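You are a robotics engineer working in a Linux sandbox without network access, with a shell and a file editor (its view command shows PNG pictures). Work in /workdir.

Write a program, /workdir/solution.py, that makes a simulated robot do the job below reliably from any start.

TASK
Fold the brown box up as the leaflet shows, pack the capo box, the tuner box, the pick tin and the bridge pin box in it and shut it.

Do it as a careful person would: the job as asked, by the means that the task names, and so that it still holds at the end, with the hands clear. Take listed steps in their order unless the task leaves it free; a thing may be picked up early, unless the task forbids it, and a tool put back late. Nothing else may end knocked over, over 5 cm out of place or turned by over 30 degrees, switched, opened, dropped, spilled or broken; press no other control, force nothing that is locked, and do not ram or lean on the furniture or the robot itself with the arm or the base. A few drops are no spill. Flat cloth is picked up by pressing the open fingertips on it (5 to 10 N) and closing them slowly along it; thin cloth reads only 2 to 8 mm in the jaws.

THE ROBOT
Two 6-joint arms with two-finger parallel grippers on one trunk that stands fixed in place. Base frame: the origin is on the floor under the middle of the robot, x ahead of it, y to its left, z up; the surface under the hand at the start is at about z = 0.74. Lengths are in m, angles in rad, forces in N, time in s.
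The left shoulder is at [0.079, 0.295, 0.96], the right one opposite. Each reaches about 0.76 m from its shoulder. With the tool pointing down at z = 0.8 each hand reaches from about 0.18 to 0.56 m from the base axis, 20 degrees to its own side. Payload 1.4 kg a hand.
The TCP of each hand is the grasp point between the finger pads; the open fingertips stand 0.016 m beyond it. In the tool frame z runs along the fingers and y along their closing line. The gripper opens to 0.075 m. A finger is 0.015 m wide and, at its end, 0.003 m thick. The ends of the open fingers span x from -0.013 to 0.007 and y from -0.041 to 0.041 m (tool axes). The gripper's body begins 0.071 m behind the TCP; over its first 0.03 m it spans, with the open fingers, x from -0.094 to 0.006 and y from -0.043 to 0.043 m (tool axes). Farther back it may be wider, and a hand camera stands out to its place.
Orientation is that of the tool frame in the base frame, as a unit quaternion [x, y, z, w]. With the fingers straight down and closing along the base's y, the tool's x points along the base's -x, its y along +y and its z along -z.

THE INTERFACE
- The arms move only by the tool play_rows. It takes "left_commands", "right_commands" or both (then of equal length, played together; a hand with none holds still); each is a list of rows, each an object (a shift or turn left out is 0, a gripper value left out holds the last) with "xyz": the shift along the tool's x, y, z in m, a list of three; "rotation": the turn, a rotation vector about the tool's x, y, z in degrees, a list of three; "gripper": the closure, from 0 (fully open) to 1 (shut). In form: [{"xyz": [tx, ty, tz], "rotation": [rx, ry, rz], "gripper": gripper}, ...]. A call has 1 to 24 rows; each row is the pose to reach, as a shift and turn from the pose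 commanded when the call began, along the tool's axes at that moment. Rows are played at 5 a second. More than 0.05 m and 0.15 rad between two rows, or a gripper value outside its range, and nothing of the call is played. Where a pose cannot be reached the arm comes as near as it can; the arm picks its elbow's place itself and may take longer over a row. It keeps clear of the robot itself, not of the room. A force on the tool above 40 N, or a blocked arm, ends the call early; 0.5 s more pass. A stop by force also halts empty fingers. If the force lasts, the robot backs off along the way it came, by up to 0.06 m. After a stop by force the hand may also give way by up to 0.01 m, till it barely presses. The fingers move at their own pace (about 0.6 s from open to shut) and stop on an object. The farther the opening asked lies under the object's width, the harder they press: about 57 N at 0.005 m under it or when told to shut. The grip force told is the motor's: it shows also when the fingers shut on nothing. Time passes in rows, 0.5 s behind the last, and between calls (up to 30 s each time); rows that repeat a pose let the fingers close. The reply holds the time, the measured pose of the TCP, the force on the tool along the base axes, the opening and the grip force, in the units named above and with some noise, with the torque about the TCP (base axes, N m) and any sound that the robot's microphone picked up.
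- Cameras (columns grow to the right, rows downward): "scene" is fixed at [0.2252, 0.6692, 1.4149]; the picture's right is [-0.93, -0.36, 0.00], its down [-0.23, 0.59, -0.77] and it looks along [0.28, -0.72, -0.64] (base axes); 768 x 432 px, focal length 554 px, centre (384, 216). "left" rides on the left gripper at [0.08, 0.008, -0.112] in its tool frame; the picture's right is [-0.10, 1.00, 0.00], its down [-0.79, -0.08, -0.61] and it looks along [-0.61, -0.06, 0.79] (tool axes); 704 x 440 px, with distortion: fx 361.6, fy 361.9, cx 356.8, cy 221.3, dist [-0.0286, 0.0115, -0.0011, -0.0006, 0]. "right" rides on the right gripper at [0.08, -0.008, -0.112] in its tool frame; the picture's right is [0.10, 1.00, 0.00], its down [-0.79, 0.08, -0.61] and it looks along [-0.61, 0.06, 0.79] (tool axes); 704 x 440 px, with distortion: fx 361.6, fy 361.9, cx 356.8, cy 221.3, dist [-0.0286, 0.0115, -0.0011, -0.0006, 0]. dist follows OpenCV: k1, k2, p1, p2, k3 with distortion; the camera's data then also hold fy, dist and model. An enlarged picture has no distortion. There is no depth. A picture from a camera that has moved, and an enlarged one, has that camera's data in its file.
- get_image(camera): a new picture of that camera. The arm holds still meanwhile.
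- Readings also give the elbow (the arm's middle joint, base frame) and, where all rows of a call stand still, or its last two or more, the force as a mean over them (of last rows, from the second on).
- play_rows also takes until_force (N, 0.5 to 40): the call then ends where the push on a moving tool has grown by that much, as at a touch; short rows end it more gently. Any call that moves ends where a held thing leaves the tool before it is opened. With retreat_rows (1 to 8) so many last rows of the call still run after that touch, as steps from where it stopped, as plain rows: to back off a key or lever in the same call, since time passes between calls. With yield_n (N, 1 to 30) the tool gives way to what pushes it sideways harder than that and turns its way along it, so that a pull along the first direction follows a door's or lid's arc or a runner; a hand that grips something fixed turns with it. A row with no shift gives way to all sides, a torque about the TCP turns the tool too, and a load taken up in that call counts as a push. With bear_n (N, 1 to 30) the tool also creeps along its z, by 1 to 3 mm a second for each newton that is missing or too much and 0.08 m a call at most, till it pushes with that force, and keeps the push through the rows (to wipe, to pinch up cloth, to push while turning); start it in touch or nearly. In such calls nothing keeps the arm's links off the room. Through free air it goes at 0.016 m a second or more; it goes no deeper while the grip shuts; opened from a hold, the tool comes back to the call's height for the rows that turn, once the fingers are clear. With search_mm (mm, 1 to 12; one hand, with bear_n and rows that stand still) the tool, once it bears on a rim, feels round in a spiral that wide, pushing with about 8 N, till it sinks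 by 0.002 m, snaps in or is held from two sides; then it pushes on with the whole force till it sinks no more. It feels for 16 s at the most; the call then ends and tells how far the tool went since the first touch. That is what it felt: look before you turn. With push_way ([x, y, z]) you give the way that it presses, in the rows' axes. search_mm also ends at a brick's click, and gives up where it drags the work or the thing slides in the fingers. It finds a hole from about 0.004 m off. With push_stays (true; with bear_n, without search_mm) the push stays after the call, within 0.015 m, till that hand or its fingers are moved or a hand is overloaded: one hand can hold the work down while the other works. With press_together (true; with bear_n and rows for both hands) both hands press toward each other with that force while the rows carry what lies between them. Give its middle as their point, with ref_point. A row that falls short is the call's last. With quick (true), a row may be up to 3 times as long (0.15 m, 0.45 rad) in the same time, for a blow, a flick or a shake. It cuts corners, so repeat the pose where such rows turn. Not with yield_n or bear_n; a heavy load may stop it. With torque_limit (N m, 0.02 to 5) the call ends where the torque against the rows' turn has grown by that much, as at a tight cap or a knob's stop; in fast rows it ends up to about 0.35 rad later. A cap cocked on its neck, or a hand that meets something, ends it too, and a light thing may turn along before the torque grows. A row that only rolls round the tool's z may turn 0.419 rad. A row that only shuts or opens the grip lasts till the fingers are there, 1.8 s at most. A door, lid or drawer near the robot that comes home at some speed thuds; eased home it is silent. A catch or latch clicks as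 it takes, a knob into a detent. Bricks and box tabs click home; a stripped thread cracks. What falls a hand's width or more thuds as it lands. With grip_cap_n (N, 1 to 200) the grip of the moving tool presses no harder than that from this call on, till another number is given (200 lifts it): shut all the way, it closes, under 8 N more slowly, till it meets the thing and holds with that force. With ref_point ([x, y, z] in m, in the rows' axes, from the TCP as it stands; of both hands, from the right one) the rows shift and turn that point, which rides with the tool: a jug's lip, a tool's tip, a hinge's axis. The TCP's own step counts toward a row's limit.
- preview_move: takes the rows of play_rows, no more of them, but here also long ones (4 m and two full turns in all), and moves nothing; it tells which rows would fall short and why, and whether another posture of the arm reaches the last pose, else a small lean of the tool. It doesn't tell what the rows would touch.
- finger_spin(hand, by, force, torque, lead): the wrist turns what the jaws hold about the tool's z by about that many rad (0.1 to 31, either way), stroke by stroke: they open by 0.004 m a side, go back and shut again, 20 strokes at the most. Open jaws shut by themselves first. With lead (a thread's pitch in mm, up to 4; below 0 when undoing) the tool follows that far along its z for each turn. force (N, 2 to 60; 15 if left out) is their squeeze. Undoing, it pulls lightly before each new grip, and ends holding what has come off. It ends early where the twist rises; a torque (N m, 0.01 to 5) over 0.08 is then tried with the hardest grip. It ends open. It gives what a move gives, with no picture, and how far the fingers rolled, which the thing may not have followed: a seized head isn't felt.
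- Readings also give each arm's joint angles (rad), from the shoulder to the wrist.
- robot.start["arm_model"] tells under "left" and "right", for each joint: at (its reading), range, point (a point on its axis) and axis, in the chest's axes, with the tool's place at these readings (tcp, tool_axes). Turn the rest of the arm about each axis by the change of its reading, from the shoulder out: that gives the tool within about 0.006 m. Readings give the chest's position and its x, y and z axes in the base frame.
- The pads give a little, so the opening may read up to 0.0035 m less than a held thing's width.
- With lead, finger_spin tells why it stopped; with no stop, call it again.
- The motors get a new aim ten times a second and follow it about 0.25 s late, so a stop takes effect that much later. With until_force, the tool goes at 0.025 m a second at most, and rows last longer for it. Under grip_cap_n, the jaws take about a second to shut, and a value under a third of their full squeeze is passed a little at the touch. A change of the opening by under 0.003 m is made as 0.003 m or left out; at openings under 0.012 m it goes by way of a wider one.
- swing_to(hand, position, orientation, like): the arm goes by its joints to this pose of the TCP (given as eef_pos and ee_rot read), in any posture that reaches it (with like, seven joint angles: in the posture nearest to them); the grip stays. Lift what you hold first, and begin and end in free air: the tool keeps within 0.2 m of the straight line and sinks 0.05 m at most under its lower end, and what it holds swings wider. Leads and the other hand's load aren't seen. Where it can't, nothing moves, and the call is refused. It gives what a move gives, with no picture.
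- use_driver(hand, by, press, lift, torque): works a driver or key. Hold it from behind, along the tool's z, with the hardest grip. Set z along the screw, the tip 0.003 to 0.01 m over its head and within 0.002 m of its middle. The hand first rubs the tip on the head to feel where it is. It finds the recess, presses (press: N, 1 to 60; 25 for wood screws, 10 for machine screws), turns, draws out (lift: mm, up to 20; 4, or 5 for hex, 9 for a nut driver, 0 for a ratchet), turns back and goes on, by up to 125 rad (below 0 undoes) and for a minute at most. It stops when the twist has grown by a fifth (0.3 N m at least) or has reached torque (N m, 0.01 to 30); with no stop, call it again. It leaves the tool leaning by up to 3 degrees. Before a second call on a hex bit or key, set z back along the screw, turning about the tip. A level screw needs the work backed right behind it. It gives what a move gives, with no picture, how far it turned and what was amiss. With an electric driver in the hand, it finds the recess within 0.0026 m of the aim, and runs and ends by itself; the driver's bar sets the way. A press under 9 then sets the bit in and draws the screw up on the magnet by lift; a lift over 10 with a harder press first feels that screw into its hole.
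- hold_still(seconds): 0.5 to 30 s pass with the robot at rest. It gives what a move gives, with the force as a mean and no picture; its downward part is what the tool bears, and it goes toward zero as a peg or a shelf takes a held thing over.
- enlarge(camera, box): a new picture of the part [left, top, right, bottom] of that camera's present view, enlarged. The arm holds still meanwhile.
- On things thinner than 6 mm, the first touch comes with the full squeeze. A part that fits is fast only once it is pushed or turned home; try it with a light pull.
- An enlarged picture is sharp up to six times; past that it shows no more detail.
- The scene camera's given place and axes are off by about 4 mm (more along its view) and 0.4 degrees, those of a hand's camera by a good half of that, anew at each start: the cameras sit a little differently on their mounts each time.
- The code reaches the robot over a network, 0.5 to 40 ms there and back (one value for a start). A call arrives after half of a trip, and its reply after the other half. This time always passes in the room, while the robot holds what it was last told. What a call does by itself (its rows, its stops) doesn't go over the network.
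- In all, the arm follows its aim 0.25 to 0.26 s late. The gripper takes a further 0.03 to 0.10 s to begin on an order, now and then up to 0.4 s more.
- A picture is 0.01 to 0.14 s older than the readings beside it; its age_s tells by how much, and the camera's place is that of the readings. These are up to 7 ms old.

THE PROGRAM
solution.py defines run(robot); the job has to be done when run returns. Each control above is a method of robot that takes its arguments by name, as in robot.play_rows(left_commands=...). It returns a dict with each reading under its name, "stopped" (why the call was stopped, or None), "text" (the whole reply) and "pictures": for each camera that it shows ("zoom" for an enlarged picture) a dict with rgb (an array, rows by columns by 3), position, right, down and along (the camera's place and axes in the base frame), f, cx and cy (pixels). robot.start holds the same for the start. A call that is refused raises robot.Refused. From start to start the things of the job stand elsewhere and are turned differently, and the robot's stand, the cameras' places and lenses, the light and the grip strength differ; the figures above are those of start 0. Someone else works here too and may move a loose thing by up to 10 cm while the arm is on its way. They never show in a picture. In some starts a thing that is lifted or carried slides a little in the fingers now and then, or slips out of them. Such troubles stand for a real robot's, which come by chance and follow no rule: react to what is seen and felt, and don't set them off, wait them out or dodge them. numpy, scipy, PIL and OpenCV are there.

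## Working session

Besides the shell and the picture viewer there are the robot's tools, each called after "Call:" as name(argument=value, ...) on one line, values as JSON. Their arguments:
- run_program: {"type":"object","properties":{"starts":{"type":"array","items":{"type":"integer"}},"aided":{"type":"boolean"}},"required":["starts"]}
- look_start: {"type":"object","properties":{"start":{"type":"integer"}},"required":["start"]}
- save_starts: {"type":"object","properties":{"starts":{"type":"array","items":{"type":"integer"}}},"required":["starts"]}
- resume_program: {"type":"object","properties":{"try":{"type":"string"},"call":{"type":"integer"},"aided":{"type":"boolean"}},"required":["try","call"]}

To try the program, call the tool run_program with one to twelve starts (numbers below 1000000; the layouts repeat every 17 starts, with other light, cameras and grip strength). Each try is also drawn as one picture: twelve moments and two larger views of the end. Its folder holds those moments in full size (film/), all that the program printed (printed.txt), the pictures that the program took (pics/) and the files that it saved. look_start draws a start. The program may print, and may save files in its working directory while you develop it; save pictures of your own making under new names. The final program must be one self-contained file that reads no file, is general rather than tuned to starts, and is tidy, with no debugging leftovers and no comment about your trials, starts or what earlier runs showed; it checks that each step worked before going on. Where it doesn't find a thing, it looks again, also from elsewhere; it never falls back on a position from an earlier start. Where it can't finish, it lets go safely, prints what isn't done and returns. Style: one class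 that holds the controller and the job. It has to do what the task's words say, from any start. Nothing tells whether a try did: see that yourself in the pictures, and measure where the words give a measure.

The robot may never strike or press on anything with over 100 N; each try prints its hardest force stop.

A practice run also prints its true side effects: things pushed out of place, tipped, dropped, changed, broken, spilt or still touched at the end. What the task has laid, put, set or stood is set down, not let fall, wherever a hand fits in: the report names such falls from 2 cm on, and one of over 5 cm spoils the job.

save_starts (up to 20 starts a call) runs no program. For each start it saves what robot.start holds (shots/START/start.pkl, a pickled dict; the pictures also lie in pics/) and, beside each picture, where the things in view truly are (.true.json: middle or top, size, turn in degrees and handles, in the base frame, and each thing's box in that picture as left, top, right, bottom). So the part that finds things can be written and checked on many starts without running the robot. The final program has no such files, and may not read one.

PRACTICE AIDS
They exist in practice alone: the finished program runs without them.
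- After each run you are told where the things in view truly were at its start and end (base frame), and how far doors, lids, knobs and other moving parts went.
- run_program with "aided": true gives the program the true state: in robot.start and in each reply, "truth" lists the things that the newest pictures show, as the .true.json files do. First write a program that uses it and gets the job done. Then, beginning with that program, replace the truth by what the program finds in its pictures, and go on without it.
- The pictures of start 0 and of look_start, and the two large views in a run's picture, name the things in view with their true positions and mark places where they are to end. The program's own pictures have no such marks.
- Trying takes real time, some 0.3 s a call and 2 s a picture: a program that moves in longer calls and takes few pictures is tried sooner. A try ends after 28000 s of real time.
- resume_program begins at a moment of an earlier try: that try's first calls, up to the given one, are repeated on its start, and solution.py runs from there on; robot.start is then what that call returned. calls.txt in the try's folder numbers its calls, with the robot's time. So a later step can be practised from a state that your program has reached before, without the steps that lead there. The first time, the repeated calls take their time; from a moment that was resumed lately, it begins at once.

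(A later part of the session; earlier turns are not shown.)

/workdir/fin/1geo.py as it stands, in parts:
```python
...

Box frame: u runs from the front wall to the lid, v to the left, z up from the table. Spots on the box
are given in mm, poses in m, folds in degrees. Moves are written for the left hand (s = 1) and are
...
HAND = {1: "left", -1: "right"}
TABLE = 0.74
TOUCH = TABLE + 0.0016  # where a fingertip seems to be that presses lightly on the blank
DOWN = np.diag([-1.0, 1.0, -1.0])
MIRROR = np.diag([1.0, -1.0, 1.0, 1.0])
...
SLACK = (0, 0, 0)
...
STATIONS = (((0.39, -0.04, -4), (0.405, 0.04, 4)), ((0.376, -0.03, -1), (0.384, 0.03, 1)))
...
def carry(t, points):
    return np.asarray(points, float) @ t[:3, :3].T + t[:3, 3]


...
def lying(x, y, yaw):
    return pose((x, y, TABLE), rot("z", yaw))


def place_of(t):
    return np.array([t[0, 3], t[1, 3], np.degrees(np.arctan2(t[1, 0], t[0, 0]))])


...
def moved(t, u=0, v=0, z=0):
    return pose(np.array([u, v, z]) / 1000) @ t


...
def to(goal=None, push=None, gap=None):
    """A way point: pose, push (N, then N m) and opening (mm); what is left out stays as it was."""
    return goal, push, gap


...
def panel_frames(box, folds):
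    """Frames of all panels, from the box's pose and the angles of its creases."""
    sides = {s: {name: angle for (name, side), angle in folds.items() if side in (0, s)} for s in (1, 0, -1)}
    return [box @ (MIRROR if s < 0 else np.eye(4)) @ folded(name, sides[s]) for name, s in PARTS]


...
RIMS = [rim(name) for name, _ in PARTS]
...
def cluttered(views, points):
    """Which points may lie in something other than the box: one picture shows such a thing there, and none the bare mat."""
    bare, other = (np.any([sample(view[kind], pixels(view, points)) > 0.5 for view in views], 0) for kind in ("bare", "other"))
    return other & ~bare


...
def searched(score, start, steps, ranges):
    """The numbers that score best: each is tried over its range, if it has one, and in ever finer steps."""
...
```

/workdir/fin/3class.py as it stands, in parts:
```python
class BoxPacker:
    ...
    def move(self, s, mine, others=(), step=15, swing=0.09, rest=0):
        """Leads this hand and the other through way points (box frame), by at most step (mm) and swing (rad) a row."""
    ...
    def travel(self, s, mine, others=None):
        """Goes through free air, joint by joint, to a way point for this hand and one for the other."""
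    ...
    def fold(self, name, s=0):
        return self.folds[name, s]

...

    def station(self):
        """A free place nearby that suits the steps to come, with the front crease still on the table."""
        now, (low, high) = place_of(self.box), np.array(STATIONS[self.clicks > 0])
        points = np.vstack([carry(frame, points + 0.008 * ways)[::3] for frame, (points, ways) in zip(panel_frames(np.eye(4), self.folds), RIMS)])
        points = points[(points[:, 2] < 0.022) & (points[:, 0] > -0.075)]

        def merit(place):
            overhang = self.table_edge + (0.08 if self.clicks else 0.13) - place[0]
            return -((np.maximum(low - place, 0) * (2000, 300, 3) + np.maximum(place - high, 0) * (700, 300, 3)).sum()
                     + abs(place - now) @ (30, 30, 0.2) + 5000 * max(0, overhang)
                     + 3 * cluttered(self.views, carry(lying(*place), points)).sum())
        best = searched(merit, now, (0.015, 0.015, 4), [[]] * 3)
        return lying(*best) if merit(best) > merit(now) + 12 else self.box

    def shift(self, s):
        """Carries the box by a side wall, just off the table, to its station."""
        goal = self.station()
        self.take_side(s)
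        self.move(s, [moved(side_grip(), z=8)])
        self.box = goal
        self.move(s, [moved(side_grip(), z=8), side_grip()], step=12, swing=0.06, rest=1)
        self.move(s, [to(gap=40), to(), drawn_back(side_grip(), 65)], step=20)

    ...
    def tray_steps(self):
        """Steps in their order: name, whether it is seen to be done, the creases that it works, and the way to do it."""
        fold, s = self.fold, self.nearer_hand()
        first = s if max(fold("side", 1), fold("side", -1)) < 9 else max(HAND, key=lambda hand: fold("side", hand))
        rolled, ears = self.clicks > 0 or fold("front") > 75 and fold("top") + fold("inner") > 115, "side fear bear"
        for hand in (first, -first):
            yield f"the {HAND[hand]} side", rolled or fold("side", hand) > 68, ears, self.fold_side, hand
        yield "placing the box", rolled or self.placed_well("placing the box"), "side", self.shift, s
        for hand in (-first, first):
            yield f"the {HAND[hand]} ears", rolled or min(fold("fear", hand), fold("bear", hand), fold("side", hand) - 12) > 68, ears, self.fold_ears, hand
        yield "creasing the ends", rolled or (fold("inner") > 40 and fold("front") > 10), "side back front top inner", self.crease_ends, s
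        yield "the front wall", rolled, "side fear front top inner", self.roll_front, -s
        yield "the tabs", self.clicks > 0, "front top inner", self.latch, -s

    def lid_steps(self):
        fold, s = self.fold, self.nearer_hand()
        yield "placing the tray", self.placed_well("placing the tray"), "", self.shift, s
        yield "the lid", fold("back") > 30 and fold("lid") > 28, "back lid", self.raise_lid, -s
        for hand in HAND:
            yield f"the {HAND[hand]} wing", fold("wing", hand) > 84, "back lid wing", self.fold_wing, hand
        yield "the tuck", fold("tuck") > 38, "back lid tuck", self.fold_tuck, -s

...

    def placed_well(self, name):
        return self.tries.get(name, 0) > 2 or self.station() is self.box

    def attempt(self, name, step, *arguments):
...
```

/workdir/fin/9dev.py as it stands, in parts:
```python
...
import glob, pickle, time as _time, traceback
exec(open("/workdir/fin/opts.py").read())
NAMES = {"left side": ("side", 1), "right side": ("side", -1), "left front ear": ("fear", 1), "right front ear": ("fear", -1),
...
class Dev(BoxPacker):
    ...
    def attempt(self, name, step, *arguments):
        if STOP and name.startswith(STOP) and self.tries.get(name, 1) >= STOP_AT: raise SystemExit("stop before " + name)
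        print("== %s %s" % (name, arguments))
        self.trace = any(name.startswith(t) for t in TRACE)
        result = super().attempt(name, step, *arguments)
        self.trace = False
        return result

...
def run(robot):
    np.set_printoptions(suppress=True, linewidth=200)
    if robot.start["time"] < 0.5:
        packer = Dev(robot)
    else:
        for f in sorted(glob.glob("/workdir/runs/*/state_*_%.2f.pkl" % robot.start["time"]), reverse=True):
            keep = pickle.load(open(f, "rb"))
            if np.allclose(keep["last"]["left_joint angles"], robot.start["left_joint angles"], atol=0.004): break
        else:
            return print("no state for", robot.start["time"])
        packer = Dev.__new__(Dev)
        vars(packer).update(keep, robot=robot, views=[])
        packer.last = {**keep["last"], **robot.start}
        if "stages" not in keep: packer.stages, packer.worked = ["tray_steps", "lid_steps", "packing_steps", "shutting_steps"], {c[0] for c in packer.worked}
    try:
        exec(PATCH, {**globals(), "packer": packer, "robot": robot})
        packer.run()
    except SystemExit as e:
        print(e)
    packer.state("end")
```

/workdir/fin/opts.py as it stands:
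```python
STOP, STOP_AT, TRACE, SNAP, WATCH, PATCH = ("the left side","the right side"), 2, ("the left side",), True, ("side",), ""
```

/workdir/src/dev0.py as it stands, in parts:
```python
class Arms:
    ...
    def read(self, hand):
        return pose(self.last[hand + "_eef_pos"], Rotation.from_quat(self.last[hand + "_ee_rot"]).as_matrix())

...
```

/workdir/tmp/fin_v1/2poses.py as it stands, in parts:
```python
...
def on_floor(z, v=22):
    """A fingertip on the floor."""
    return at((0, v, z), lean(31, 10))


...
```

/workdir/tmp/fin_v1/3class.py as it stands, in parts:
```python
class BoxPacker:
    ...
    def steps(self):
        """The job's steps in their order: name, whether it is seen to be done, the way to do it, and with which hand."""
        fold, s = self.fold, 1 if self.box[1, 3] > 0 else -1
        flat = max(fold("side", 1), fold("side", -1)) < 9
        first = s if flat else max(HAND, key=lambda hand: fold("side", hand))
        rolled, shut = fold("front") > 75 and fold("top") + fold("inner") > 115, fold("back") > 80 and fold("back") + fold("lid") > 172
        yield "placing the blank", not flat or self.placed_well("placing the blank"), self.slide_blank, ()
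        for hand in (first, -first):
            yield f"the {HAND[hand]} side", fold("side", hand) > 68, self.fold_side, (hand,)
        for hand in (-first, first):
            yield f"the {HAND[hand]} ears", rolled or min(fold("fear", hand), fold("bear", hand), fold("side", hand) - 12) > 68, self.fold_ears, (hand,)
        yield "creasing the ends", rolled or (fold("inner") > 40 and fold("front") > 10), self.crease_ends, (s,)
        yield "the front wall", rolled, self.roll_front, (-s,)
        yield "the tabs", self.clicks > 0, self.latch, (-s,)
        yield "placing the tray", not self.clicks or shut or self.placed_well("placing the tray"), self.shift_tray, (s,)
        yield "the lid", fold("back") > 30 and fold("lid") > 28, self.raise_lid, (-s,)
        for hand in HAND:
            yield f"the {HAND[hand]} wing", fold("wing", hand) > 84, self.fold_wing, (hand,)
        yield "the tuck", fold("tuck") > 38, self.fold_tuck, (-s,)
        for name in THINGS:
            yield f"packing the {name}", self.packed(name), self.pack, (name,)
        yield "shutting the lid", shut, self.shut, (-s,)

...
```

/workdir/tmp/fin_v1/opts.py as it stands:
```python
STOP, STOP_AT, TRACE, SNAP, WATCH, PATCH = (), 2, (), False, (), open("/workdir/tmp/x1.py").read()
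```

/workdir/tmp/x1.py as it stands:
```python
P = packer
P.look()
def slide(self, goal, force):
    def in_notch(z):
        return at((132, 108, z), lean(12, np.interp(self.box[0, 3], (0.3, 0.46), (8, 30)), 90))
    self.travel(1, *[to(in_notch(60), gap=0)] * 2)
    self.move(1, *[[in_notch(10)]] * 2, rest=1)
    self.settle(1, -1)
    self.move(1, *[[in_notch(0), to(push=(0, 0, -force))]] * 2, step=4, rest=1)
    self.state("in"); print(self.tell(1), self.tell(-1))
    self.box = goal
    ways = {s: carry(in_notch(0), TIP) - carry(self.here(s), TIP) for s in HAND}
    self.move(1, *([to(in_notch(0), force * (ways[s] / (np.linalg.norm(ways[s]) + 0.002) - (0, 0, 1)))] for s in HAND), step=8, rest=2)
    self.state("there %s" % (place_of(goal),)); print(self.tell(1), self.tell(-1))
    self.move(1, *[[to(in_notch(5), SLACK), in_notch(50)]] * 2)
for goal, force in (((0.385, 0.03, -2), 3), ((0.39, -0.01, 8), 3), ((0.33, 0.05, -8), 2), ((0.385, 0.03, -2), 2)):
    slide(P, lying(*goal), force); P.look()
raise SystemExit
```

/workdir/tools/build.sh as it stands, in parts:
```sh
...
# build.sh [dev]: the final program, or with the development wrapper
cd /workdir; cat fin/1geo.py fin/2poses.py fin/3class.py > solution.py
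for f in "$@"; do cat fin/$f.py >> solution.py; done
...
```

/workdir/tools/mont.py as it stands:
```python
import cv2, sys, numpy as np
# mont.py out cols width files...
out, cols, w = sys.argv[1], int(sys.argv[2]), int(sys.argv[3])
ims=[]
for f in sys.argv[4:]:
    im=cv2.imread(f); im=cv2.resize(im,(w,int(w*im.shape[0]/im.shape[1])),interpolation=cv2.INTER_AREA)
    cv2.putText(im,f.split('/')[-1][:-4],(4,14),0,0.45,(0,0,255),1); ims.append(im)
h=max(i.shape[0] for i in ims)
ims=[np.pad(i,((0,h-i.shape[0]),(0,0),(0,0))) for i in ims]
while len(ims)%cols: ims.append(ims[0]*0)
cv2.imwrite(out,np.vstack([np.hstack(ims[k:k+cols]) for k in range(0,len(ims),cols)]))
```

Call:
resume_program(try="073_start8", call=43, aided=true)

```text
start 8: the program ran to its end; ended at 126 s after 34 calls; force stops 0; side effects: none; picture: runs/074_start8/film.png
truly, at the start (base frame, m): brown box middle [0.301, 0.048, 0.741], turned -100.0 degrees; capo box middle [0.296, 0.251, 0.749], turned 150.0 degrees; brown box inside top [0.302, 0.048, 0.743], turned -100.0 degrees; tuner box middle [0.324, -0.208, 0.749], turned -77.0 degrees; pick tin middle [0.354, 0.349, 0.748], turned 167.0 degrees; bridge pin box middle [0.409, -0.165, 0.748], turned 94.0 degrees; brown box right side middle [0.281, -0.059, 0.741], turned to 0.0 degrees (shut 90.0, open 0.0); brown box right front ear middle [0.189, -0.042, 0.741], turned to -0.0 degrees (shut 90.0, open 0.0); brown box right back ear middle [0.371, -0.075, 0.741], turned to 0.0 degrees (shut 90.0, open 0.0); brown box front wall middle [0.211, 0.065, 0.741], turned to -0.0 degrees (shut 90.0, open 0.0); brown box wall top middle [0.185, 0.069, 0.741], turned to -0.0 degrees (shut 90.0, open 0.0); brown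 box back wall middle [0.391, 0.032, 0.741], turned to -0.0 degrees (shut 90.0, open 0.0); brown box left side middle [0.32, 0.156, 0.741], turned to 0.0 degrees (shut 90.0, open 0.0); brown box inner wall middle [0.16, 0.074, 0.741], turned to -0.0 degrees (shut 90.0, open 0.0); brown box left back ear middle [0.41, 0.139, 0.741], turned to 0.0 degrees (shut 90.0, open 0.0); brown box right lid wing middle [0.461, -0.081, 0.741], turned to 0.0 degrees (shut 90.0, open 0.0)
truly, at the end (base frame, m): brown box middle [0.298, 0.039, 0.741], turned -102.0 degrees; capo box middle [0.296, 0.251, 0.749], turned 150.0 degrees; brown box inside top [0.3, 0.039, 0.743], turned -102.0 degrees; tuner box middle [0.324, -0.208, 0.749], turned -77.0 degrees; pick tin middle [0.354, 0.349, 0.748], turned 167.0 degrees; bridge pin box middle [0.409, -0.165, 0.748], turned 94.0 degrees; brown box right side middle [0.275, -0.067, 0.743], turned to 2.7 degrees (shut 90.0, open 0.0); brown box left side middle [0.321, 0.146, 0.745], turned to 8.7 degrees (shut 90.0, open 0.0); brown box right back ear middle [0.364, -0.086, 0.743], turned to 1.3 degrees (shut 90.0, open 0.0); brown box left front ear middle [0.229, 0.166, 0.745], turned to -0.2 degrees (shut 90.0, open 0.0); brown box left back ear middle [0.41, 0.126, 0.745], turned to -0.1 degrees (shut 90.0, open 0.0); brown box right front ear middle [0.183, -0.047, 0.743], turned to 0.0 degrees (shut 90.0, open 0.0); brown box right lid wing middle [0.454, -0.095, 0.742], turned to 1.3 degrees (shut 90.0, open 0.0); brown box back wall middle [0.388, 0.02, 0.742], turned to 0.1 degrees (shut 90.0, open 0.0); brown box front wall middle [0.208, 0.059, 0.742], turned to 0.7 degrees (shut 90.0, open 0.0); brown box wall top middle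 [0.183, 0.064, 0.742], turned to -0.6 degrees (shut 90.0, open 0.0)
truly, parts that move: brown box right side turns from 90 (shut) to 0 (open) degrees: 0 at the start, 0 to 2.7 on the way, 2.7 at the end; brown box right front ear turns from 90 (shut) to 0 (open) degrees: -0 at the start, -0 to -0 on the way, 0 at the end; brown box right back ear turns from 90 (shut) to 0 (open) degrees: 0 at the start, 0 to 1.4 on the way, 1.3 at the end; brown box front wall turns from 90 (shut) to 0 (open) degrees: -0 at the start, -0 to 0.9 on the way, 0.7 at the end; brown box wall top turns from 90 (shut) to 0 (open) degrees: -0 at the start, -0.6 to -0 on the way, -0.6 at the end; brown box back wall turns from 90 (shut) to 0 (open) degrees: -0 at the start, -0 to 0.4 on the way, 0.1 at the end; brown box left side turns from 90 (shut) to 0 (open) degrees: 0 at the start, 0 to 8.7 on the way, 8.7 at the end; brown box inner wall turns from 90 (shut) to 0 (open) degrees: -0 at the start, -0 to -0 on the way, -0 at the end
look[43] t=76 cpu 0.6 box 296 54 -9.5 off -5 6 0 
== the left side (1,)
  travel:722 c47 t=79 box 301 48 z742 yaw -10 tilt 0 
         l tip [-18. 103.  75.] err [-3.  3.  1.] gap 74.6 | r tip [-18.  99.  73.] err [ 2.  2. -0.] gap 74.6
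  tip_blank:888 c48 t=81 box 301 48 z742 yaw -10 tilt 0 
         l tip [-15. 101.  21.] err [0. 1. 2.] gap 74.6 | r tip [-21. 100.  17.] err [-1.  3. -1.] gap 74.6
  tip_blank:890 c55 t=88 box 301 48 z741 yaw -10 tilt 0 
         l tip [-12.  98.   6.] err [2. 1. 2.] gap 74.6 | r tip [-25. 103.   3.] err [-5.  6. -3.] gap 74.8
  tip_blank:891 c57 t=89 box 301 48 z741 yaw -10 tilt 0 
         l tip [-15.  91.   4.] err [-0. -2.  0.] gap 74.8 | r tip [-26. 102.   3.] err [-6.  5. -3.] gap 74.8
  tip_blank:892 c59 t=94 box 301 49 z743 yaw -10 tilt 1 Lside=8
         l tip [-8. 31. 88.] err [  7. -47.   8.] gap 74.6 | r tip [-26. 102.   3.] err [-6.  5. -3.] gap 74.6
  tip_blank:893 c61 t=96 box 301 49 z743 yaw -10 tilt 1 Lside=8
         l tip [-14. 100.  81.] err [ 1. -5.  1.] gap 74.6 | r tip [-26. 102.   3.] err [-6.  5. -3.] gap 74.6
  turn_side:911 c63 t=99 box 301 49 z741 yaw -10 tilt 0 Lside=6
         l tip [ -4. 119.  18.] err [-2. 11. -2.] gap 23.8 | r tip [-26. 102.   3.] err [-6.  5. -3.] gap 74.6
  turn_side:912 c66 t=110 box 298 39 z741 yaw -12 tilt 0 Lside=6 Rside=3
         l tip [ -1. 109.  19.] err [ 1.  1. -1.] gap 23.6 | r tip [-6. 29.  1.] err [-6.  7. -3.] gap 0.0
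  turn_side:921 c69 t=116 box 298 39 z741 yaw -12 tilt 0 Lside=9 Rside=3
         l tip [-20.  46.   5.] err [-20.  -6. -14.] gap 12.4 | r tip [-5. 30.  1.] err [-5.  8. -3.] gap 0.0
  turn_side:925 c71 t=120 box 298 39 z741 yaw -12 tilt 0 Lside=9 Rside=3
         l tip [ 1. 98. 65.] err [ 2. -2. -2.] gap 12.8 | r tip [-5. 29.  1.] err [-5.  7. -3.] gap 0.0
  turn_side:926 c73 t=123 box 298 39 z741 yaw -12 tilt 0 Lside=9 Rside=3
         l tip [-2. 98. 94.] err [-1. -2. -3.] gap 12.8 | r tip [ 5. 36. 75.] err [ 5. -4.  0.] gap 0.0
look[74] t=126 cpu 0.9 box 294 45 -11.7 off -4 6 0 Lside=10 Rbear=3
stop before the left side
end c77 t=126 box 298 39 z741 yaw -12 tilt 0 Rside=3 Lside=9
```

```bash
cd /workdir && ls runs/074_start8/pics runs/074_start8/film | head -40 && python3 tools/mont.py tmp/m.png 3 520 $(ls runs/074_start8/pics/*zoom*.png | head -9)
```

```text
runs/074_start8/film:
00_0s.png
01_12s.png
02_19s.png
03_34s.png
04_47s.png
05_53s.png
06_66s.png
07_72s.png
08_84s.png
09_105s.png
10_115s.png
11_126s.png

runs/074_start8/pics:
057_left.json
057_left.png
058_right.json
058_right.png
062_zoom.json
062_zoom.png
070_zoom.json
070_zoom.png
072_zoom.json
072_zoom.png
075_zoom.json
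075_zoom.png
077_zoom.json
077_zoom.png
079_zoom.json
079_zoom.png
083_zoom.json
083_zoom.png
087_zoom.json
087_zoom.png
089_zoom.json
089_zoom.png
092_zoom.json
092_zoom.png
094_left.json
```

View /workdir/tmp/m.png

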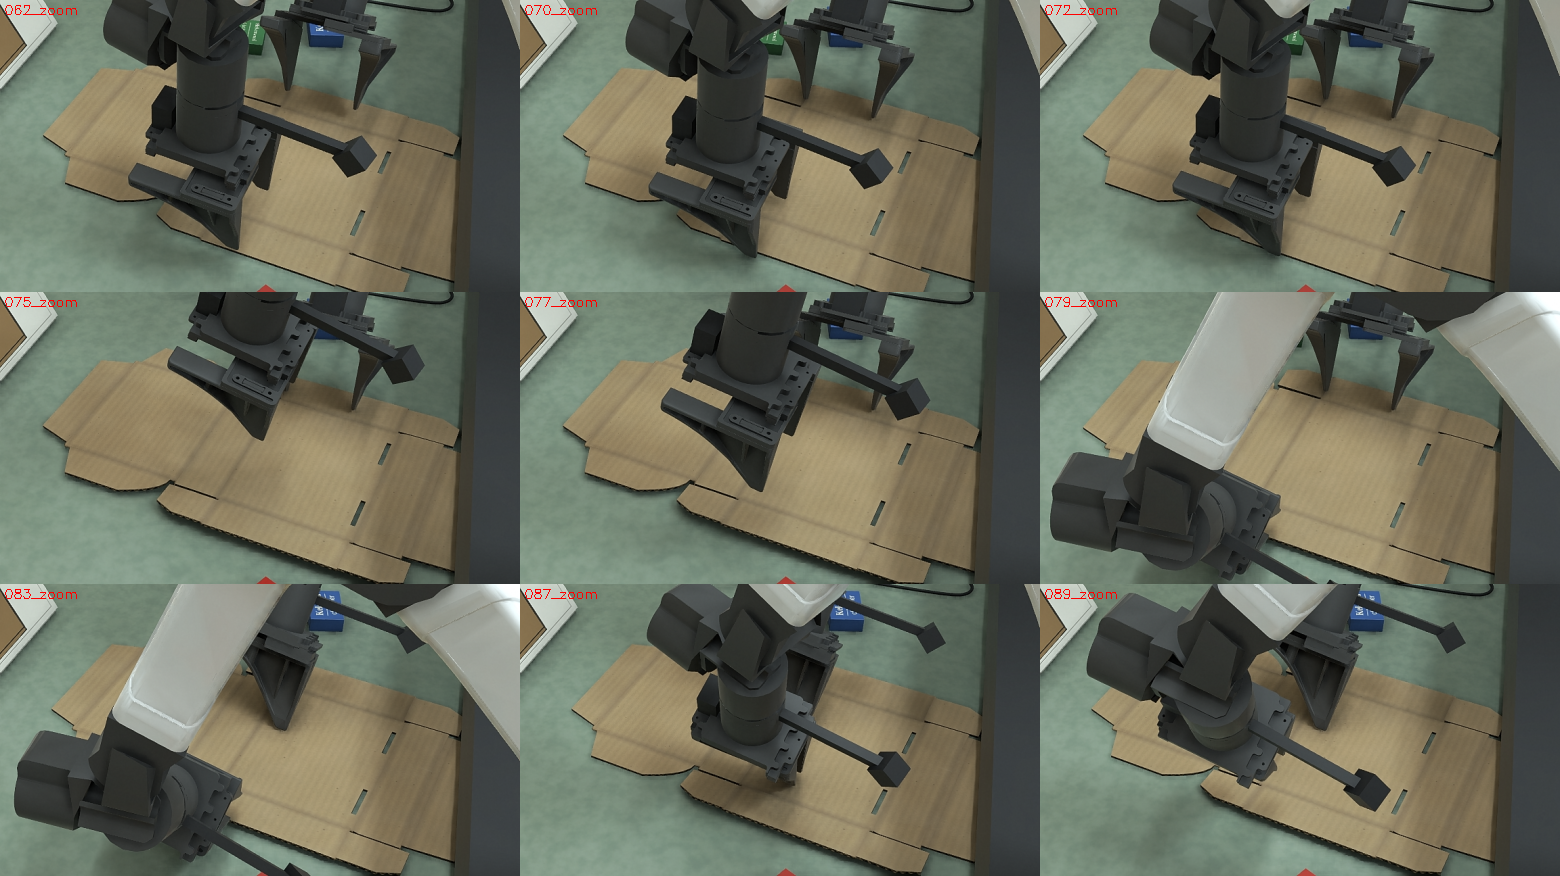

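```bash
cd /workdir && cat > tools/ed.py <<'E'
import re
class Ed:
    def __init__(s,p): s.p='/workdir/fin/'+p; s.t=open(s.p).read()
    def sub(s,a,b,n=1):
        assert s.t.count(a)>=1,a
        assert n!=1 or s.t.count(a)==1,('many',a)
        s.t=s.t.replace(a,b); s.save()
    def method(s,name,new):
        m=re.search(r'    def %s\(self.*?(?=\n    def |\n    # ---|\n\n\ndef )'%name,s.t,re.S); assert m,name
        s.t=s.t[:m.start()]+new.rstrip('\n')+('\n' if new else '')+s.t[m.end()+(0 if new else 1):]; s.save()
    def func(s,name,new):
        m=re.search(r'\ndef %s\(.*?(?=\n\n\n|\Z)'%name,s.t,re.S); assert m,name
        s.t=s.t[:m.start()]+('\n'+new.strip('\n') if new else '')+s.t[m.end()+(0 if new else 2):]
        s.t=s.t.rstrip('\n')+'\n'; s.save()
    def before(s,name,new):
        s.sub('    def %s(self'%name,new.rstrip('\n')+'\n\n    def %s(self'%name)
    def save(s): open(s.p,'w').write(s.t)
G,P,C,D=Ed('1geo.py'),Ed('2poses.py'),Ed('3class.py'),Ed('9dev.py')
def opts(STOP=(),AT=1,TRACE=(),SNAP=False,WATCH=(),PATCH=''):
    open('/workdir/fin/opts.py','w').write('STOP, STOP_AT, TRACE, SNAP, WATCH, PATCH = %r, %r, %r, %r, %r, %r\n'%(STOP,AT,TRACE,SNAP,WATCH,PATCH))
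def build():
    import os; os.system('sh /workdir/tools/build.sh 9dev')
E
python3 - <<'E'
import sys; sys.path.insert(0,'tools')
from ed import *
C.before('tip_blank','''    def under_body(self):
        """How far (mm) the flat blank's front end reaches in under the robot's body."""
        return 1000 * (BODY - carry(self.box, [(-0.165, v, 0) for v in (-0.08, 0.08)])[:, 0].min())

    def slide_blank(self, mm):
        """Drags the flat blank away from the robot, under a fingertip of each hand; it follows them about half the way."""
        spot = moved(on_floor(4, 60), u=350 - 1000 * self.box[0, 3])
        self.travel(1, *[to(moved(spot, z=60), gap=0)] * 2)
        self.move(1, *[[moved(spot, z=10), to(spot, (0, 0, -4))]] * 2, rest=1)
        self.box = moved(self.box, u=2 * mm)
        self.move(1, *[[to(spot, (3, 0, -4))]] * 2, step=10, rest=2)
        self.move(1, *[[to(moved(spot, z=6), SLACK), moved(spot, z=50)]] * 2)
        self.box = moved(self.box, u=-mm)
''')
C.sub('''        first = s if max(fold("side", 1), fold("side", -1)) < 9 else max(HAND, key=lambda hand: fold("side", hand))
''','''        flat = max(fold("side", 1), fold("side", -1)) < 9
        first = s if flat else max(HAND, key=lambda hand: fold("side", hand))
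''')
C.sub('''        for hand in (first, -first):
''','''        yield "drawing the blank out", not flat or self.under_body() < 0, "", self.slide_blank, self.under_body() + 10
        for hand in (first, -first):
''')
G.sub('TABLE = 0.74\n','TABLE = 0.74\nBODY = 0.166  # how far ahead the robot\'s body hangs over the table\n')
opts(("the front wall",)); build()
E
```

```text
(no output)
```

Call:
resume_program(try="073_start8", call=43, aided=true)

```text
start 8: the program ran to its end; ended at 310 s after 117 calls; force stops 0; side effects: none; picture: runs/075_start8/film.png
truly, at the start (base frame, m): brown box middle [0.301, 0.048, 0.741], turned -100.0 degrees; capo box middle [0.296, 0.251, 0.749], turned 150.0 degrees; brown box inside top [0.302, 0.048, 0.743], turned -100.0 degrees; tuner box middle [0.324, -0.208, 0.749], turned -77.0 degrees; pick tin middle [0.354, 0.349, 0.748], turned 167.0 degrees; bridge pin box middle [0.409, -0.165, 0.748], turned 94.0 degrees; brown box right side middle [0.281, -0.059, 0.741], turned to 0.0 degrees (shut 90.0, open 0.0); brown box right front ear middle [0.189, -0.042, 0.741], turned to -0.0 degrees (shut 90.0, open 0.0); brown box right back ear middle [0.371, -0.075, 0.741], turned to 0.0 degrees (shut 90.0, open 0.0); brown box front wall middle [0.211, 0.065, 0.741], turned to -0.0 degrees (shut 90.0, open 0.0); brown box wall top middle [0.185, 0.069, 0.741], turned to -0.0 degrees (shut 90.0, open 0.0); brown box back wall middle [0.391, 0.032, 0.741], turned to -0.0 degrees (shut 90.0, open 0.0); brown box left side middle [0.32, 0.156, 0.741], turned to 0.0 degrees (shut 90.0, open 0.0); brown box inner wall middle [0.16, 0.074, 0.741], turned to -0.0 degrees (shut 90.0, open 0.0);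 brown box left back ear middle [0.41, 0.139, 0.741], turned to 0.0 degrees (shut 90.0, open 0.0); brown box right lid wing middle [0.461, -0.081, 0.741], turned to 0.0 degrees (shut 90.0, open 0.0)
truly, at the end (base frame, m): brown box middle [0.39, 0.026, 0.741], turned -94.0 degrees; capo box middle [0.296, 0.251, 0.749], turned 150.0 degrees; brown box inside top [0.391, 0.026, 0.743], turned -94.0 degrees; tuner box middle [0.324, -0.208, 0.749], turned -77.0 degrees; pick tin middle [0.354, 0.349, 0.748], turned 167.0 degrees; bridge pin box middle [0.409, -0.165, 0.748], turned 94.0 degrees; brown box right side middle [0.383, -0.06, 0.764], turned to 90.1 degrees (shut 90.0, open 0.0); brown box left side middle [0.396, 0.115, 0.764], turned to 84.2 degrees (shut 90.0, open 0.0); brown box left front ear middle [0.323, 0.092, 0.767], turned to 79.7 degrees (shut 90.0, open 0.0); brown box right front ear middle [0.318, -0.027, 0.764], turned to 85.9 degrees (shut 90.0, open 0.0); brown box right back ear middle [0.452, -0.04, 0.764], turned to 88.0 degrees (shut 90.0, open 0.0); brown box left back ear middle [0.463, 0.084, 0.766], turned to 83.0 degrees (shut 90.0, open 0.0); brown box inner wall middle [0.266, 0.035, 0.777], turned to 60.8 degrees (shut 90.0, open 0.0); power plug middle [0.36, -0.291, 0.746], turned -90.0 degrees; brown box front wall middle [0.299, 0.033, 0.747], turned to 14.9 degrees (shut 90.0, open 0.0); brown box wall top middle [0.274, 0.034, 0.754], turned to 1.1 degrees (shut 90.0, open 0.0)
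truly, parts that move: brown box right side turns from 90 (shut) to 0 (open) degrees: 0 at the start, 0 to 160.6 on the way, 90.1 at the end; brown box right front ear turns from 90 (shut) to 0 (open) degrees: -0 at the start, -77.6 to 167.5 on the way, 85.9 at the end; brown box right back ear turns from 90 (shut) to 0 (open) degrees: 0 at the start, -75.1 to 172 on the way, 88 at the end; brown box front wall turns from 90 (shut) to 0 (open) degrees: -0 at the start, -5.4 to 43.8 on the way, 14.9 at the end; brown box wall top turns from 90 (shut) to 0 (open) degrees: -0 at the start, -0.7 to 5.3 on the way, 1.1 at the end; brown box back wall turns from 90 (shut) to 0 (open) degrees: -0 at the start, -0.6 to 45.5 on the way, 15.5 at the end; brown box left side turns from 90 (shut) to 0 (open) degrees: 0 at the start, 0 to 147.3 on the way, 84.2 at the end; brown box inner wall turns from 90 (shut) to 0 (open) degrees: -0 at the start, -0.7 to 119.9 on the way, 60.8 at the end
look[43] t=76 cpu 0.5 box 296 54 -9.6 off -5 6 0 
== drawing the blank out (np.float64(55.8885454403751),)
look[50] t=90 cpu 0.5 box 350 60 -13.1 off -5 6 1 
== the left side (1,)
   >> call 72 t=135.3 stopped: stopped in row 13 (left hand): the held thing left the tool; the commanded pose is now the measured one
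look[74] t=144 cpu 0.8 box 350 58 -13.1 off -5 5 1 Lside=88(84) Rside=9 Lfear=-14 Lbear=-12
== the right side (-1,)
look[89] t=175 cpu 0.8 box 349 59 -13.0 off -6 6 1 Lside=88(84) Rside=89 Lfear=-13 Rfear=-42 Lbear=-12 Rbear=-42
== placing the box (1,)
look[98] t=188 cpu 0.6 box 380 39 -5.4 off -6 5 1 Lside=88(84) Rside=90 Lfear=-13 Rfear=-41 Lbear=-13 Rbear=-41
== placing the box (1,)
look[107] t=200 cpu 0.6 box 389 36 -5.2 off -7 6 1 lid=5 tuck=-3 Lside=89(84) Rside=90(87) Lfear=-12 Rfear=-40 Lbear=-13 Rbear=-41
== the left ears (1,)
look[120] t=231 cpu 0.8 box 390 36 -5.2 off -6 5 1 lid=6 tuck=-3 Lside=91(84) Rside=91(87) Lfear=81 Rfear=-38(-41) Lbear=83 Rbear=-43
== the right ears (-1,)
look[133] t=262 cpu 0.8 box 390 37 -5.3 off -6 6 1 front=-3(0) lid=6 tuck=-3 Lside=91(84) Rside=98(92) Lfear=80 Rfear=85 Lbear=83 Rbear=85(89)
== placing the box (1,)
look[142] t=274 cpu 0.6 box 387 36 -3.8 off -6 7 0 front=-3(0) Lside=91(84) Rside=97(92) Lfear=81 Rfear=85 Lbear=82 Rbear=85(89)
== creasing the ends (1,)
look[157] t=309 cpu 0.8 box 385 32 -3.5 off -5 6 0 front=12 top=9(1) inner=58(61) back=11 lid=6 Lside=91(84) Rside=95(90) Lfear=80 Rfear=85 Lbear=83 Rbear=85
stop before the front wall
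end c160 t=309 box 390 26 z741 yaw -4 tilt 0 Rside=90 Lside=84 Lfear=80 Rfear=86 Rbear=88 Lbear=83 inner=61 front=15
```

```bash
cd /workdir && python3 - <<'E'
import sys; sys.path.insert(0,'tools')
from ed import *
C.method('station','''    def station(self):
        """A free place nearby that suits the steps to come, with the front crease still on the table; and how much better it is."""
        now, (low, high) = place_of(self.box), np.array(STATIONS[self.clicks > 0])
        points = np.vstack([carry(frame, points + 0.008 * ways)[::3] for frame, (points, ways) in zip(panel_frames(np.eye(4), self.folds), RIMS)])
        points = points[(points[:, 2] < 0.022) & (points[:, 0] > -0.075)]

        def merit(place):
            overhang = self.table_edge + (0.08 if self.clicks else 0.13) - place[0]
            return -((np.maximum(low - place, 0) * (2000, 300, 3) + np.maximum(place - high, 0) * (700, 300, 3)).sum()
                     + abs(place - now) @ (30, 30, 0.2) + 5000 * max(0, overhang)
                     + 3 * cluttered(self.views, carry(lying(*place), points)).sum())
        best = searched(merit, now, (0.015, 0.015, 4), [[]] * 3)
        return lying(*best), merit(best) - merit(now)
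''')
C.sub('goal = self.station()\n','goal = self.station()[0]\n')
C.method('placed_well','''    def placed_well(self, name):
        return self.station()[1] < 12 * 3 ** self.tries.get(name, 0)
''')
opts(("the front wall","the tabs","placing the tray","the lid"),1,("the front wall","the tabs"),False,("side","fear","front","top","inner"))
open('fin/opts.py','a').write('STOP = {"the front wall": 2, "the tabs": 1, "placing the tray": 1, "the lid": 1}\n')
D.sub('if STOP and name.startswith(STOP) and self.tries.get(name, 1) >= STOP_AT: raise','if any(name.startswith(k) and self.tries.get(name, 1) >= (STOP[k] if isinstance(STOP, dict) else STOP_AT) for k in STOP): raise')
D.sub('''        if "stages" not in keep:''','''        vars(packer).pop("trace", None)
        if "stages" not in keep:''')
build()
E
```

```text
(no output)
```

Call:
resume_program(try="073_start0", call=132, aided=true)

```text
start 0: the program ran to its end; ended at 322 s after 32 calls; force stops 0; side effects: none; picture: runs/076_start0/film.png
truly, at the start (base frame, m): brown box middle [0.412, 0.05, 0.741], turned -84.0 degrees; capo box middle [0.492, 0.26, 0.749], turned -39.0 degrees; brown box inside top [0.414, 0.05, 0.743], turned -84.0 degrees; tuner box middle [0.325, -0.184, 0.749], turned -121.0 degrees; pick tin middle [0.646, 0.278, 0.748], turned -124.0 degrees; bridge pin box middle [0.654, -0.116, 0.748], turned 15.0 degrees; brown box left front ear middle [0.306, 0.148, 0.741], turned to -0.0 degrees (shut 90.0, open 0.0); brown box left side middle [0.4, 0.159, 0.741], turned to 0.0 degrees (shut 90.0, open 0.0); brown box left back ear middle [0.491, 0.169, 0.741], turned to 0.0 degrees (shut 90.0, open 0.0); brown box front wall middle [0.321, 0.04, 0.741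], turned to -0.0 degrees (shut 90.0, open 0.0); patch lead middle [0.353, -0.4, 0.743]; power lead middle [0.353, -0.488, 0.743]; brown box wall top middle [0.295, 0.037, 0.741], turned to -0.0 degrees (shut 90.0, open 0.0); brown box inner wall middle [0.27, 0.034, 0.741], turned to 0.0 degrees (shut 90.0, open 0.0); power lead middle [0.353, -0.312, 0.743]; brown box back wall middle [0.503, 0.06, 0.741], turned to -0.0 degrees (shut 90.0, open 0.0)
truly, at the end (base frame, m): brown box middle [0.409, 0.032, 0.741], turned -87.0 degrees; capo box middle [0.492, 0.26, 0.749], turned -39.0 degrees; brown box inside top [0.411, 0.032, 0.743], turned -87.0 degrees; tuner box middle [0.325, -0.184, 0.749], turned -121.0 degrees; pick tin middle [0.646, 0.278, 0.748], turned -124.0 degrees; bridge pin box middle [0.654, -0.116, 0.748], turned 15.0 degrees; brown box right side middle [0.414, -0.055, 0.764], turned to 88.8 degrees (shut 90.0, open 0.0); brown box left side middle [0.405, 0.119, 0.764], turned to 89.0 degrees (shut 90.0, open 0.0); brown box right front ear middle [0.346, -0.03, 0.765], turned to 89.6 degrees (shut 90.0, open 0.0); brown box left front ear middle [0.34, 0.087, 0.764], turned to 89.6 degrees (shut 90.0, open 0.0); brown box wall top middle [0.343, 0.028, 0.787], turned to 79.5 degrees (shut 90.0, open 0.0); brown box left back ear middle [0.474, 0.097, 0.764], turned to 84.4 degrees (shut 90.0, open 0.0); brown box inner wall middle [0.347, 0.029, 0.766], turned to 99.5 degrees (shut 90.0, open 0.0); brown box right back ear middle [0.48, -0.026, 0.764], turned to 85.6 degrees (shut 90.0, open 0.0); brown box front wall middle [0.34, 0.028, 0.764], turned to 89.5 degrees (shut 90.0, open 0.0); power lead middle [0.353, -0.312, 0.743]
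truly, parts that move: brown box left front ear turns from 90 (shut) to 0 (open) degrees: -0 at the start, -75.5 to 161.6 on the way, 89.6 at the end; brown box left side turns from 90 (shut) to 0 (open) degrees: 0 at the start, 0 to 160 on the way, 89 at the end; brown box left back ear turns from 90 (shut) to 0 (open) degrees: 0 at the start, -75.4 to 166 on the way, 84.4 at the end; brown box front wall turns from 90 (shut) to 0 (open) degrees: -0 at the start, -2.9 to 90.7 on the way, 89.5 at the end; brown box wall top turns from 90 (shut) to 0 (open) degrees: -0 at the start, -1.2 to 80.5 on the way, 79.5 at the end; brown box inner wall turns from 90 (shut) to 0 (open) degrees: 0 at the start, -1.4 to 129.5 on the way, 99.5 at the end; brown box back wall turns from 90 (shut) to 0 (open) degrees: -0 at the start, -0.5 to 45.4 on the way, 12.8 at the end; brown box right side turns from 90 (shut) to 0 (open) degrees: 0 at the start, 0 to 160.7 on the way, 88.8 at the end
3 Rside=86 Lfear=89
         l tip [38. 84. 21.] err [-2. -2. -2.] gap 2.1 | r tip [-54.  42.  39.] err [2. 0. 3.] gap 32.5
  roll_front:1003 c147 t=294 box 410 33 z741 yaw 5 tilt 0 Rfear=89 Lside=88 top=8 inner=125 front=88 Rside=86 Lfear=90
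         l tip [38. 84. 21.] err [-2. -2. -2.] gap 2.1 | r tip [-54.  42.  33.] err [4. 0. 5.] gap 24.2
  roll_front:1003 c148 t=296 box 410 33 z741 yaw 5 tilt 0 Rfear=90 Lside=88 top=22 inner=130 front=90 Rside=87 Lfear=90
         l tip [38. 84. 21.] err [-2. -2. -2.] gap 2.1 | r tip [-57.  43.  31.] err [5. 1. 8.] gap 16.1
  roll_front:1003 c149 t=297 box 410 33 z741 yaw 5 tilt 0 Rfear=90 Lside=89 top=43 inner=126 front=91 Rside=88 Lfear=90
         l tip [38. 85. 21.] err [-2. -2. -2.] gap 2.1 | r tip [-59.  42.  29.] err [6. 0. 9.] gap 10.7
  roll_front:1005 c151 t=302 box 410 32 z747 yaw 5 tilt 4 Rfear=90 top=56 inner=122 front=91 Lside=89 Rside=88 Lfear=90
         l tip [22. 86. 86.] err [ 5. -2.  2.] gap 40.0 | r tip [-63.  42.  28.] err [2. 0. 9.] gap 8.1
  press_tabs:1018 c152 t=304 box 409 32 z742 yaw 3 tilt 1 Rfear=90 inner=123 front=91 top=51 Lfear=90 Rside=88 Lside=89
         l tip [-66.  52.  59.] err [-4.  2. -1.] gap 0.0 | r tip [-62.  40.  19.] err [ 4. -2.  4.] gap 11.2
  press_tabs:1020 c157 t=311 box 409 32 z741 yaw 3 tilt 0 Rfear=90 Lfear=90 inner=108 front=90 top=70 Rside=88 Lside=89
         l tip [-61.  53.  46.] err [ 1.  3. -3.] gap 0.0 | r tip [-62.  39.  19.] err [ 3. -3.  3.] gap 11.2
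   >> call 158 t=312.2 heard: click, click
  press_tabs:1023 c159 t=313 box 409 32 z741 yaw 3 tilt 0 Rfear=90 Lfear=90 inner=100 front=90 top=80 Lside=89 Rside=89
         l tip [-60.  53.  46.] err [ 2.  3. -3.] gap 0.0 | r tip [-64.  40.  19.] err [ 2. -2.  3.] gap 8.8
  press_tabs:1027 c160 t=316 box 409 32 z741 yaw 3 tilt 0 Rfear=90 Lfear=90 inner=100 top=80 front=90 Rside=89 Lside=89
         l tip [-60.  52.  48.] err [ 2.  2. -1.] gap 0.0 | r tip [-56.  40.  20.] err [-1. -2. -2.] gap 59.8
  press_tabs:1028 c161 t=318 box 409 32 z741 yaw 3 tilt 0 top=80 Rfear=90 inner=100 front=90 Lfear=90 Rside=89 Lside=89
         l tip [-54.  48.  91.] err [ 8. -2.  1.] gap 0.0 | r tip [-56.  40.  77.] err [-1. -2. -3.] gap 59.8
look[161] t=322 cpu 0.8 box 405 36 3.6 off -4 4 1 front=90 top=72(80) inner=97 back=8 lid=5 Lside=94(89) Rside=95(89) Lfear=87 Rfear=87 Lbear=85 Rbear=87
stop before placing the tray
end c164 t=322 box 409 32 z741 yaw 3 tilt 0 Rside=89 Lside=89 Rfear=90 Lfear=90 top=80 inner=100 front=90
```

```bash
cd /workdir && python3 - <<'E'
import sys; sys.path.insert(0,'tools')
from ed import *
opts({"the front wall":2,"the tabs":2,"the lid":2,"the left wing":2,"the right wing":2,"the tuck":2,"packing":1},1,(),False,())
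build()
E
```

```text
(no output)
```

Call:
resume_program(try="075_start8", call=157, aided=true)

```text
start 8: the program ran to its end; ended at 333 s after 24 calls; force stops 0; side effects: none; picture: runs/077_start8/film.png
truly, at the start (base frame, m): brown box middle [0.301, 0.048, 0.741], turned -100.0 degrees; capo box middle [0.296, 0.251, 0.749], turned 150.0 degrees; brown box inside top [0.302, 0.048, 0.743], turned -100.0 degrees; tuner box middle [0.324, -0.208, 0.749], turned -77.0 degrees; pick tin middle [0.354, 0.349, 0.748], turned 167.0 degrees; bridge pin box middle [0.409, -0.165, 0.748], turned 94.0 degrees; brown box right side middle [0.281, -0.059, 0.741], turned to 0.0 degrees (shut 90.0, open 0.0); brown box right front ear middle [0.189, -0.042, 0.741], turned to -0.0 degrees (shut 90.0, open 0.0); brown box right back ear middle [0.371, -0.075, 0.741], turned to 0.0 degrees (shut 90.0, open 0.0); brown box front wall middle [0.211, 0.065, 0.741], turned to -0.0 degrees (shut 90.0, open 0.0); brown box wall top middle [0.185, 0.069, 0.741], turned to -0.0 degrees (shut 90.0, open 0.0); brown box back wall middle [0.391, 0.032, 0.741], turned to -0.0 degrees (shut 90.0, open 0.0); brown box left side middle [0.32, 0.156, 0.741], turned to 0.0 degrees (shut 90.0, open 0.0); brown box inner wall middle [0.16, 0.074, 0.741], turned to -0.0 degrees (shut 90.0, open 0.0); brown box left back ear middle [0.41, 0.139, 0.741], turned to 0.0 degrees (shut 90.0, open 0.0); brown box right lid wing middle [0.461, -0.081, 0.741], turned to 0.0 degrees (shut 90.0, open 0.0)
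truly, at the end (base frame, m): brown box middle [0.482, 0.013, 0.741], turned -37.0 degrees; capo box middle [0.296, 0.251, 0.749], turned 150.0 degrees; brown box inside top [0.483, 0.014, 0.743], turned -37.0 degrees; tuner box middle [0.324, -0.208, 0.749], turned -77.0 degrees; pick tin middle [0.354, 0.349, 0.748], turned 167.0 degrees; bridge pin box middle [0.409, -0.165, 0.748], turned 94.0 degrees; brown box inner wall middle [0.409, -0.085, 0.779], turned to 60.7 degrees (shut 90.0, open 0.0); power plug middle [0.36, -0.291, 0.746], turned -90.0 degrees; brown box wall top middle [0.413, -0.08, 0.756], turned to 1.3 degrees (shut 90.0, open 0.0); brown box left lid wing middle [0.509, 0.213, 0.776], turned to 1.2 degrees (shut 90.0, open 0.0); power plug middle [0.36, -0.333, 0.746], turned -90.0 degrees; power lead middle [0.252, -0.312, 0.743]; brown box front wall middle [0.428, -0.06, 0.748], turned to 17.4 degrees (shut 90.0, open 0.0); brown box left back ear middle [0.473, 0.106, 0.767], turned to 82.9 degrees (shut 90.0, open 0.0); brown box left side middle [0.411, 0.066, 0.764], turned to 83.8 degrees (shut 90.0, open 0.0); brown box right front ear middle [0.488, -0.076, 0.764], turned to 85.6 degrees (shut 90.0, open 0.0)
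truly, parts that move: brown box right side turns from 90 (shut) to 0 (open) degrees: 0 at the start, 0 to 160.6 on the way, 90.1 at the end; brown box right front ear turns from 90 (shut) to 0 (open) degrees: -0 at the start, -77.6 to 167.5 on the way, 85.6 at the end; brown box right back ear turns from 90 (shut) to 0 (open) degrees: 0 at the start, -75.1 to 172 on the way, 88 at the end; brown box front wall turns from 90 (shut) to 0 (open) degrees: -0 at the start, -5.4 to 43.8 on the way, 17.4 at the end; brown box wall top turns from 90 (shut) to 0 (open) degrees: -0 at the start, -0.7 to 5.3 on the way, 1.3 at the end; brown box back wall turns from 90 (shut) to 0 (open) degrees: -0 at the start, -0.6 to 45.5 on the way, 17.6 at the end; brown box left side turns from 90 (shut) to 0 (open) degrees: 0 at the start, 0 to 147.3 on the way, 83.8 at the end; brown box inner wall turns from 90 (shut) to 0 (open) degrees: -0 at the start, -0.7 to 119.9 on the way, 60.7 at the end
look[157] t=309 cpu 0.8 box 385 32 -3.5 off -5 6 0 front=12 top=9(1) inner=57(61) back=11 lid=6 Lside=91(84) Rside=95(90) Lfear=80 Rfear=85 Lbear=83 Rbear=85
== the front wall (-1,)
   >> call 165 t=317.0 right hand out of reach, approached as far as the arm can: row 3 (row 3: the arm would meet the robot's body; short by 0.004 m and 0.0 rad)
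Trouble with the front wall: a pose was out of reach
   >> call 168 t=319.8 right hand out of reach, approached as far as the arm can: row 1 (row 1: the arm would meet the robot's body; short by 0.014 m and 0.017 rad)
Gave up: the box is not to be seen
end c181 t=333 box 482 13 z741 yaw 53 tilt 0 inner=61 front=17 Lbear=83 Lside=84 Rfear=86
```

Call:
resume_program(try="073_start1", call=132, aided=true)

```text
start 1: the program ran to its end; ended at 426 s after 109 calls; force stops 0; side effects: none; picture: runs/078_start1/film.png
truly, at the start (base frame, m): brown box middle [0.463, 0.014, 0.741], turned -99.0 degrees; capo box middle [0.412, 0.232, 0.749], turned -27.0 degrees; brown box inside top [0.465, 0.014, 0.743], turned -99.0 degrees; tuner box middle [0.37, -0.255, 0.749], turned 92.0 degrees; pick tin middle [0.611, 0.182, 0.748], turned -154.0 degrees; bridge pin box middle [0.57, -0.189, 0.748], turned -2.0 degrees; brown box left front ear middle [0.386, 0.136, 0.741], turned to -0.0 degrees (shut 90.0, open 0.0); brown box inner wall middle [0.321, 0.035, 0.741], turned to 0.0 degrees (shut 90.0, open 0.0); brown box wall top middle [0.347, 0.031, 0.741], turned to -0.0 degrees (shut 90.0, open 0.0); brown box front wall middle [0.372, 0.028, 0.741], turned to -0.0 degrees (shut 90.0, open 0.0); brown box left side middle [0.479, 0.122, 0.741], turned to 0.0 degrees (shut 90.0, open 0.0); patch lead middle [0.353, -0.45, 0.743]; power lead middle [0.353, -0.538, 0.743]; power lead middle [0.353, -0.362, 0.743]; brown box right front ear middle [0.353, -0.08, 0.741], turned to -0.0 degrees (shut 90.0, open 0.0); patch plug middle [0.47, -0.471, 0.747], turned -90.0 degrees
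truly, at the end (base frame, m): brown box middle [0.392, -0.011, 0.741], turned -98.0 degrees; capo box middle [0.412, 0.232, 0.749], turned -27.0 degrees; brown box inside top [0.394, -0.011, 0.743], turned -98.0 degrees; tuner box middle [0.37, -0.255, 0.749], turned 92.0 degrees; pick tin middle [0.611, 0.182, 0.748], turned -154.0 degrees; bridge pin box middle [0.57, -0.189, 0.748], turned -2.0 degrees; brown box right lid wing middle [0.504, -0.127, 0.829], turned to 0.8 degrees (shut 90.0, open 0.0); brown box right side middle [0.38, -0.097, 0.764], turned to 89.6 degrees (shut 90.0, open 0.0); brown box left side middle [0.405, 0.075, 0.764], turned to 88.9 degrees (shut 90.0, open 0.0); brown box left front ear middle [0.336, 0.056, 0.765], turned to 89.6 degrees (shut 90.0, open 0.0); brown box left lid wing middle [0.515, 0.054, 0.835], turned to 88.7 degrees (shut 90.0, open 0.0); brown box wall top middle [0.327, -0.002, 0.787], turned to 78.5 degrees (shut 90.0, open 0.0); brown box right back ear middle [0.451, -0.082, 0.764], turned to 84.7 degrees (shut 90.0, open 0.0); brown box lid flap middle [0.543, -0.033, 0.905], turned to 0.8 degrees (shut 90.0, open 0.0); brown box inner wall middle [0.331, -0.002, 0.766], turned to 100.4 degrees (shut 90.0, open 0.0); brown box front wall middle [0.324, -0.001, 0.764], turned to 89.5 degrees (shut 90.0, open 0.0)
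truly, parts that move: brown box left front ear turns from 90 (shut) to 0 (open) degrees: -0 at the start, -78.3 to 163.6 on the way, 89.6 at the end; brown box inner wall turns from 90 (shut) to 0 (open) degrees: 0 at the start, -1.3 to 130 on the way, 100.4 at the end; brown box wall top turns from 90 (shut) to 0 (open) degrees: -0 at the start, -1.1 to 82.5 on the way, 78.5 at the end; brown box front wall turns from 90 (shut) to 0 (open) degrees: -0 at the start, -5.7 to 90.7 on the way, 89.5 at the end; brown box left side turns from 90 (shut) to 0 (open) degrees: 0 at the start, 0 to 160.8 on the way, 88.9 at the end; brown box right front ear turns from 90 (shut) to 0 (open) degrees: -0 at the start, -73 to 162.1 on the way, 89.6 at the end; brown box right side turns from 90 (shut) to 0 (open) degrees: 0 at the start, 0 to 159.6 on the way, 89.6 at the end; brown box back wall turns from 90 (shut) to 0 (open) degrees: -0 at the start, -0.4 to 45.5 on the way, 32.6 at the end
look[132] t=271 cpu 0.9 box 424 4 -4.0 off -2 -6 -0 front=17 top=9(1) inner=57(61) back=11 lid=6 Lside=93(88) Rside=91(86) Lfear=86 Rfear=84 Lbear=86 Rbear=85
== the front wall (-1,)
   >> call 148 t=291.3 stopped: stopped in row 3 (right hand): the held thing left the tool; the commanded pose is now the measured one
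   >> call 161 t=311.9 heard: click, click
look[165] t=322 cpu 0.9 box 424 -0 -4.1 off -2 -5 -0 front=91 top=85(81) inner=103(98) back=8(13) lid=5 Lside=95(89) Rside=95(89) Lfear=87 Rfear=87 Lbear=86 Rbear=85
== placing the tray (-1,)
look[174] t=335 cpu 0.6 box 387 -6 -1.4 off -1 -5 -0 front=87 top=85(81) inner=103(98) back=7(13) lid=6 Lside=95(89) Rside=96(90) Lfear=86(90) Rfear=87 Lbear=86 Rbear=85
== the lid (1,)
look[190] t=365 cpu 0.6 box 387 -9 -1.8 off -1 -5 0 front=88 top=84(79) inner=104 back=40 lid=44 Lside=94(89) Rside=95(90) Lfear=87(90) Rfear=87 Lbear=86 Rbear=85
== the left wing (1,)
   >> call 214 t=392.9 stopped: stopped in row 3 (left hand): the held thing left the tool; the commanded pose is now the measured one
look[219] t=403 cpu 0.7 box 390 -6 -1.9 off -1 -6 0 front=88 top=83(78) inner=105(100) back=43 lid=39 tuck=-4(1) Lside=93(89) Rside=93(90) Lfear=87(90) Rfear=87 Lbear=86 Rbear=85 Lwing=96(88)
== the right wing (-1,)
Trouble with the right wing: the lid is not in the left hand
look[238] t=426 cpu 0.7 box 392 -18 -8.5 off 0 -7 -1 front=90 top=83(78) inner=107(100) back=32 lid=40 Lside=93(89) Rside=93(90) Lfear=85(90) Rfear=86(90) Lbear=86 Rbear=85 Lwing=96(89)
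stop before the right wing
end c241 t=426 box 392 -11 z741 yaw -8 tilt 0 Rside=90 Lside=89 Lfear=90 Rfear=90 Lwing=89 top=78 Rbear=85 inner=100
```

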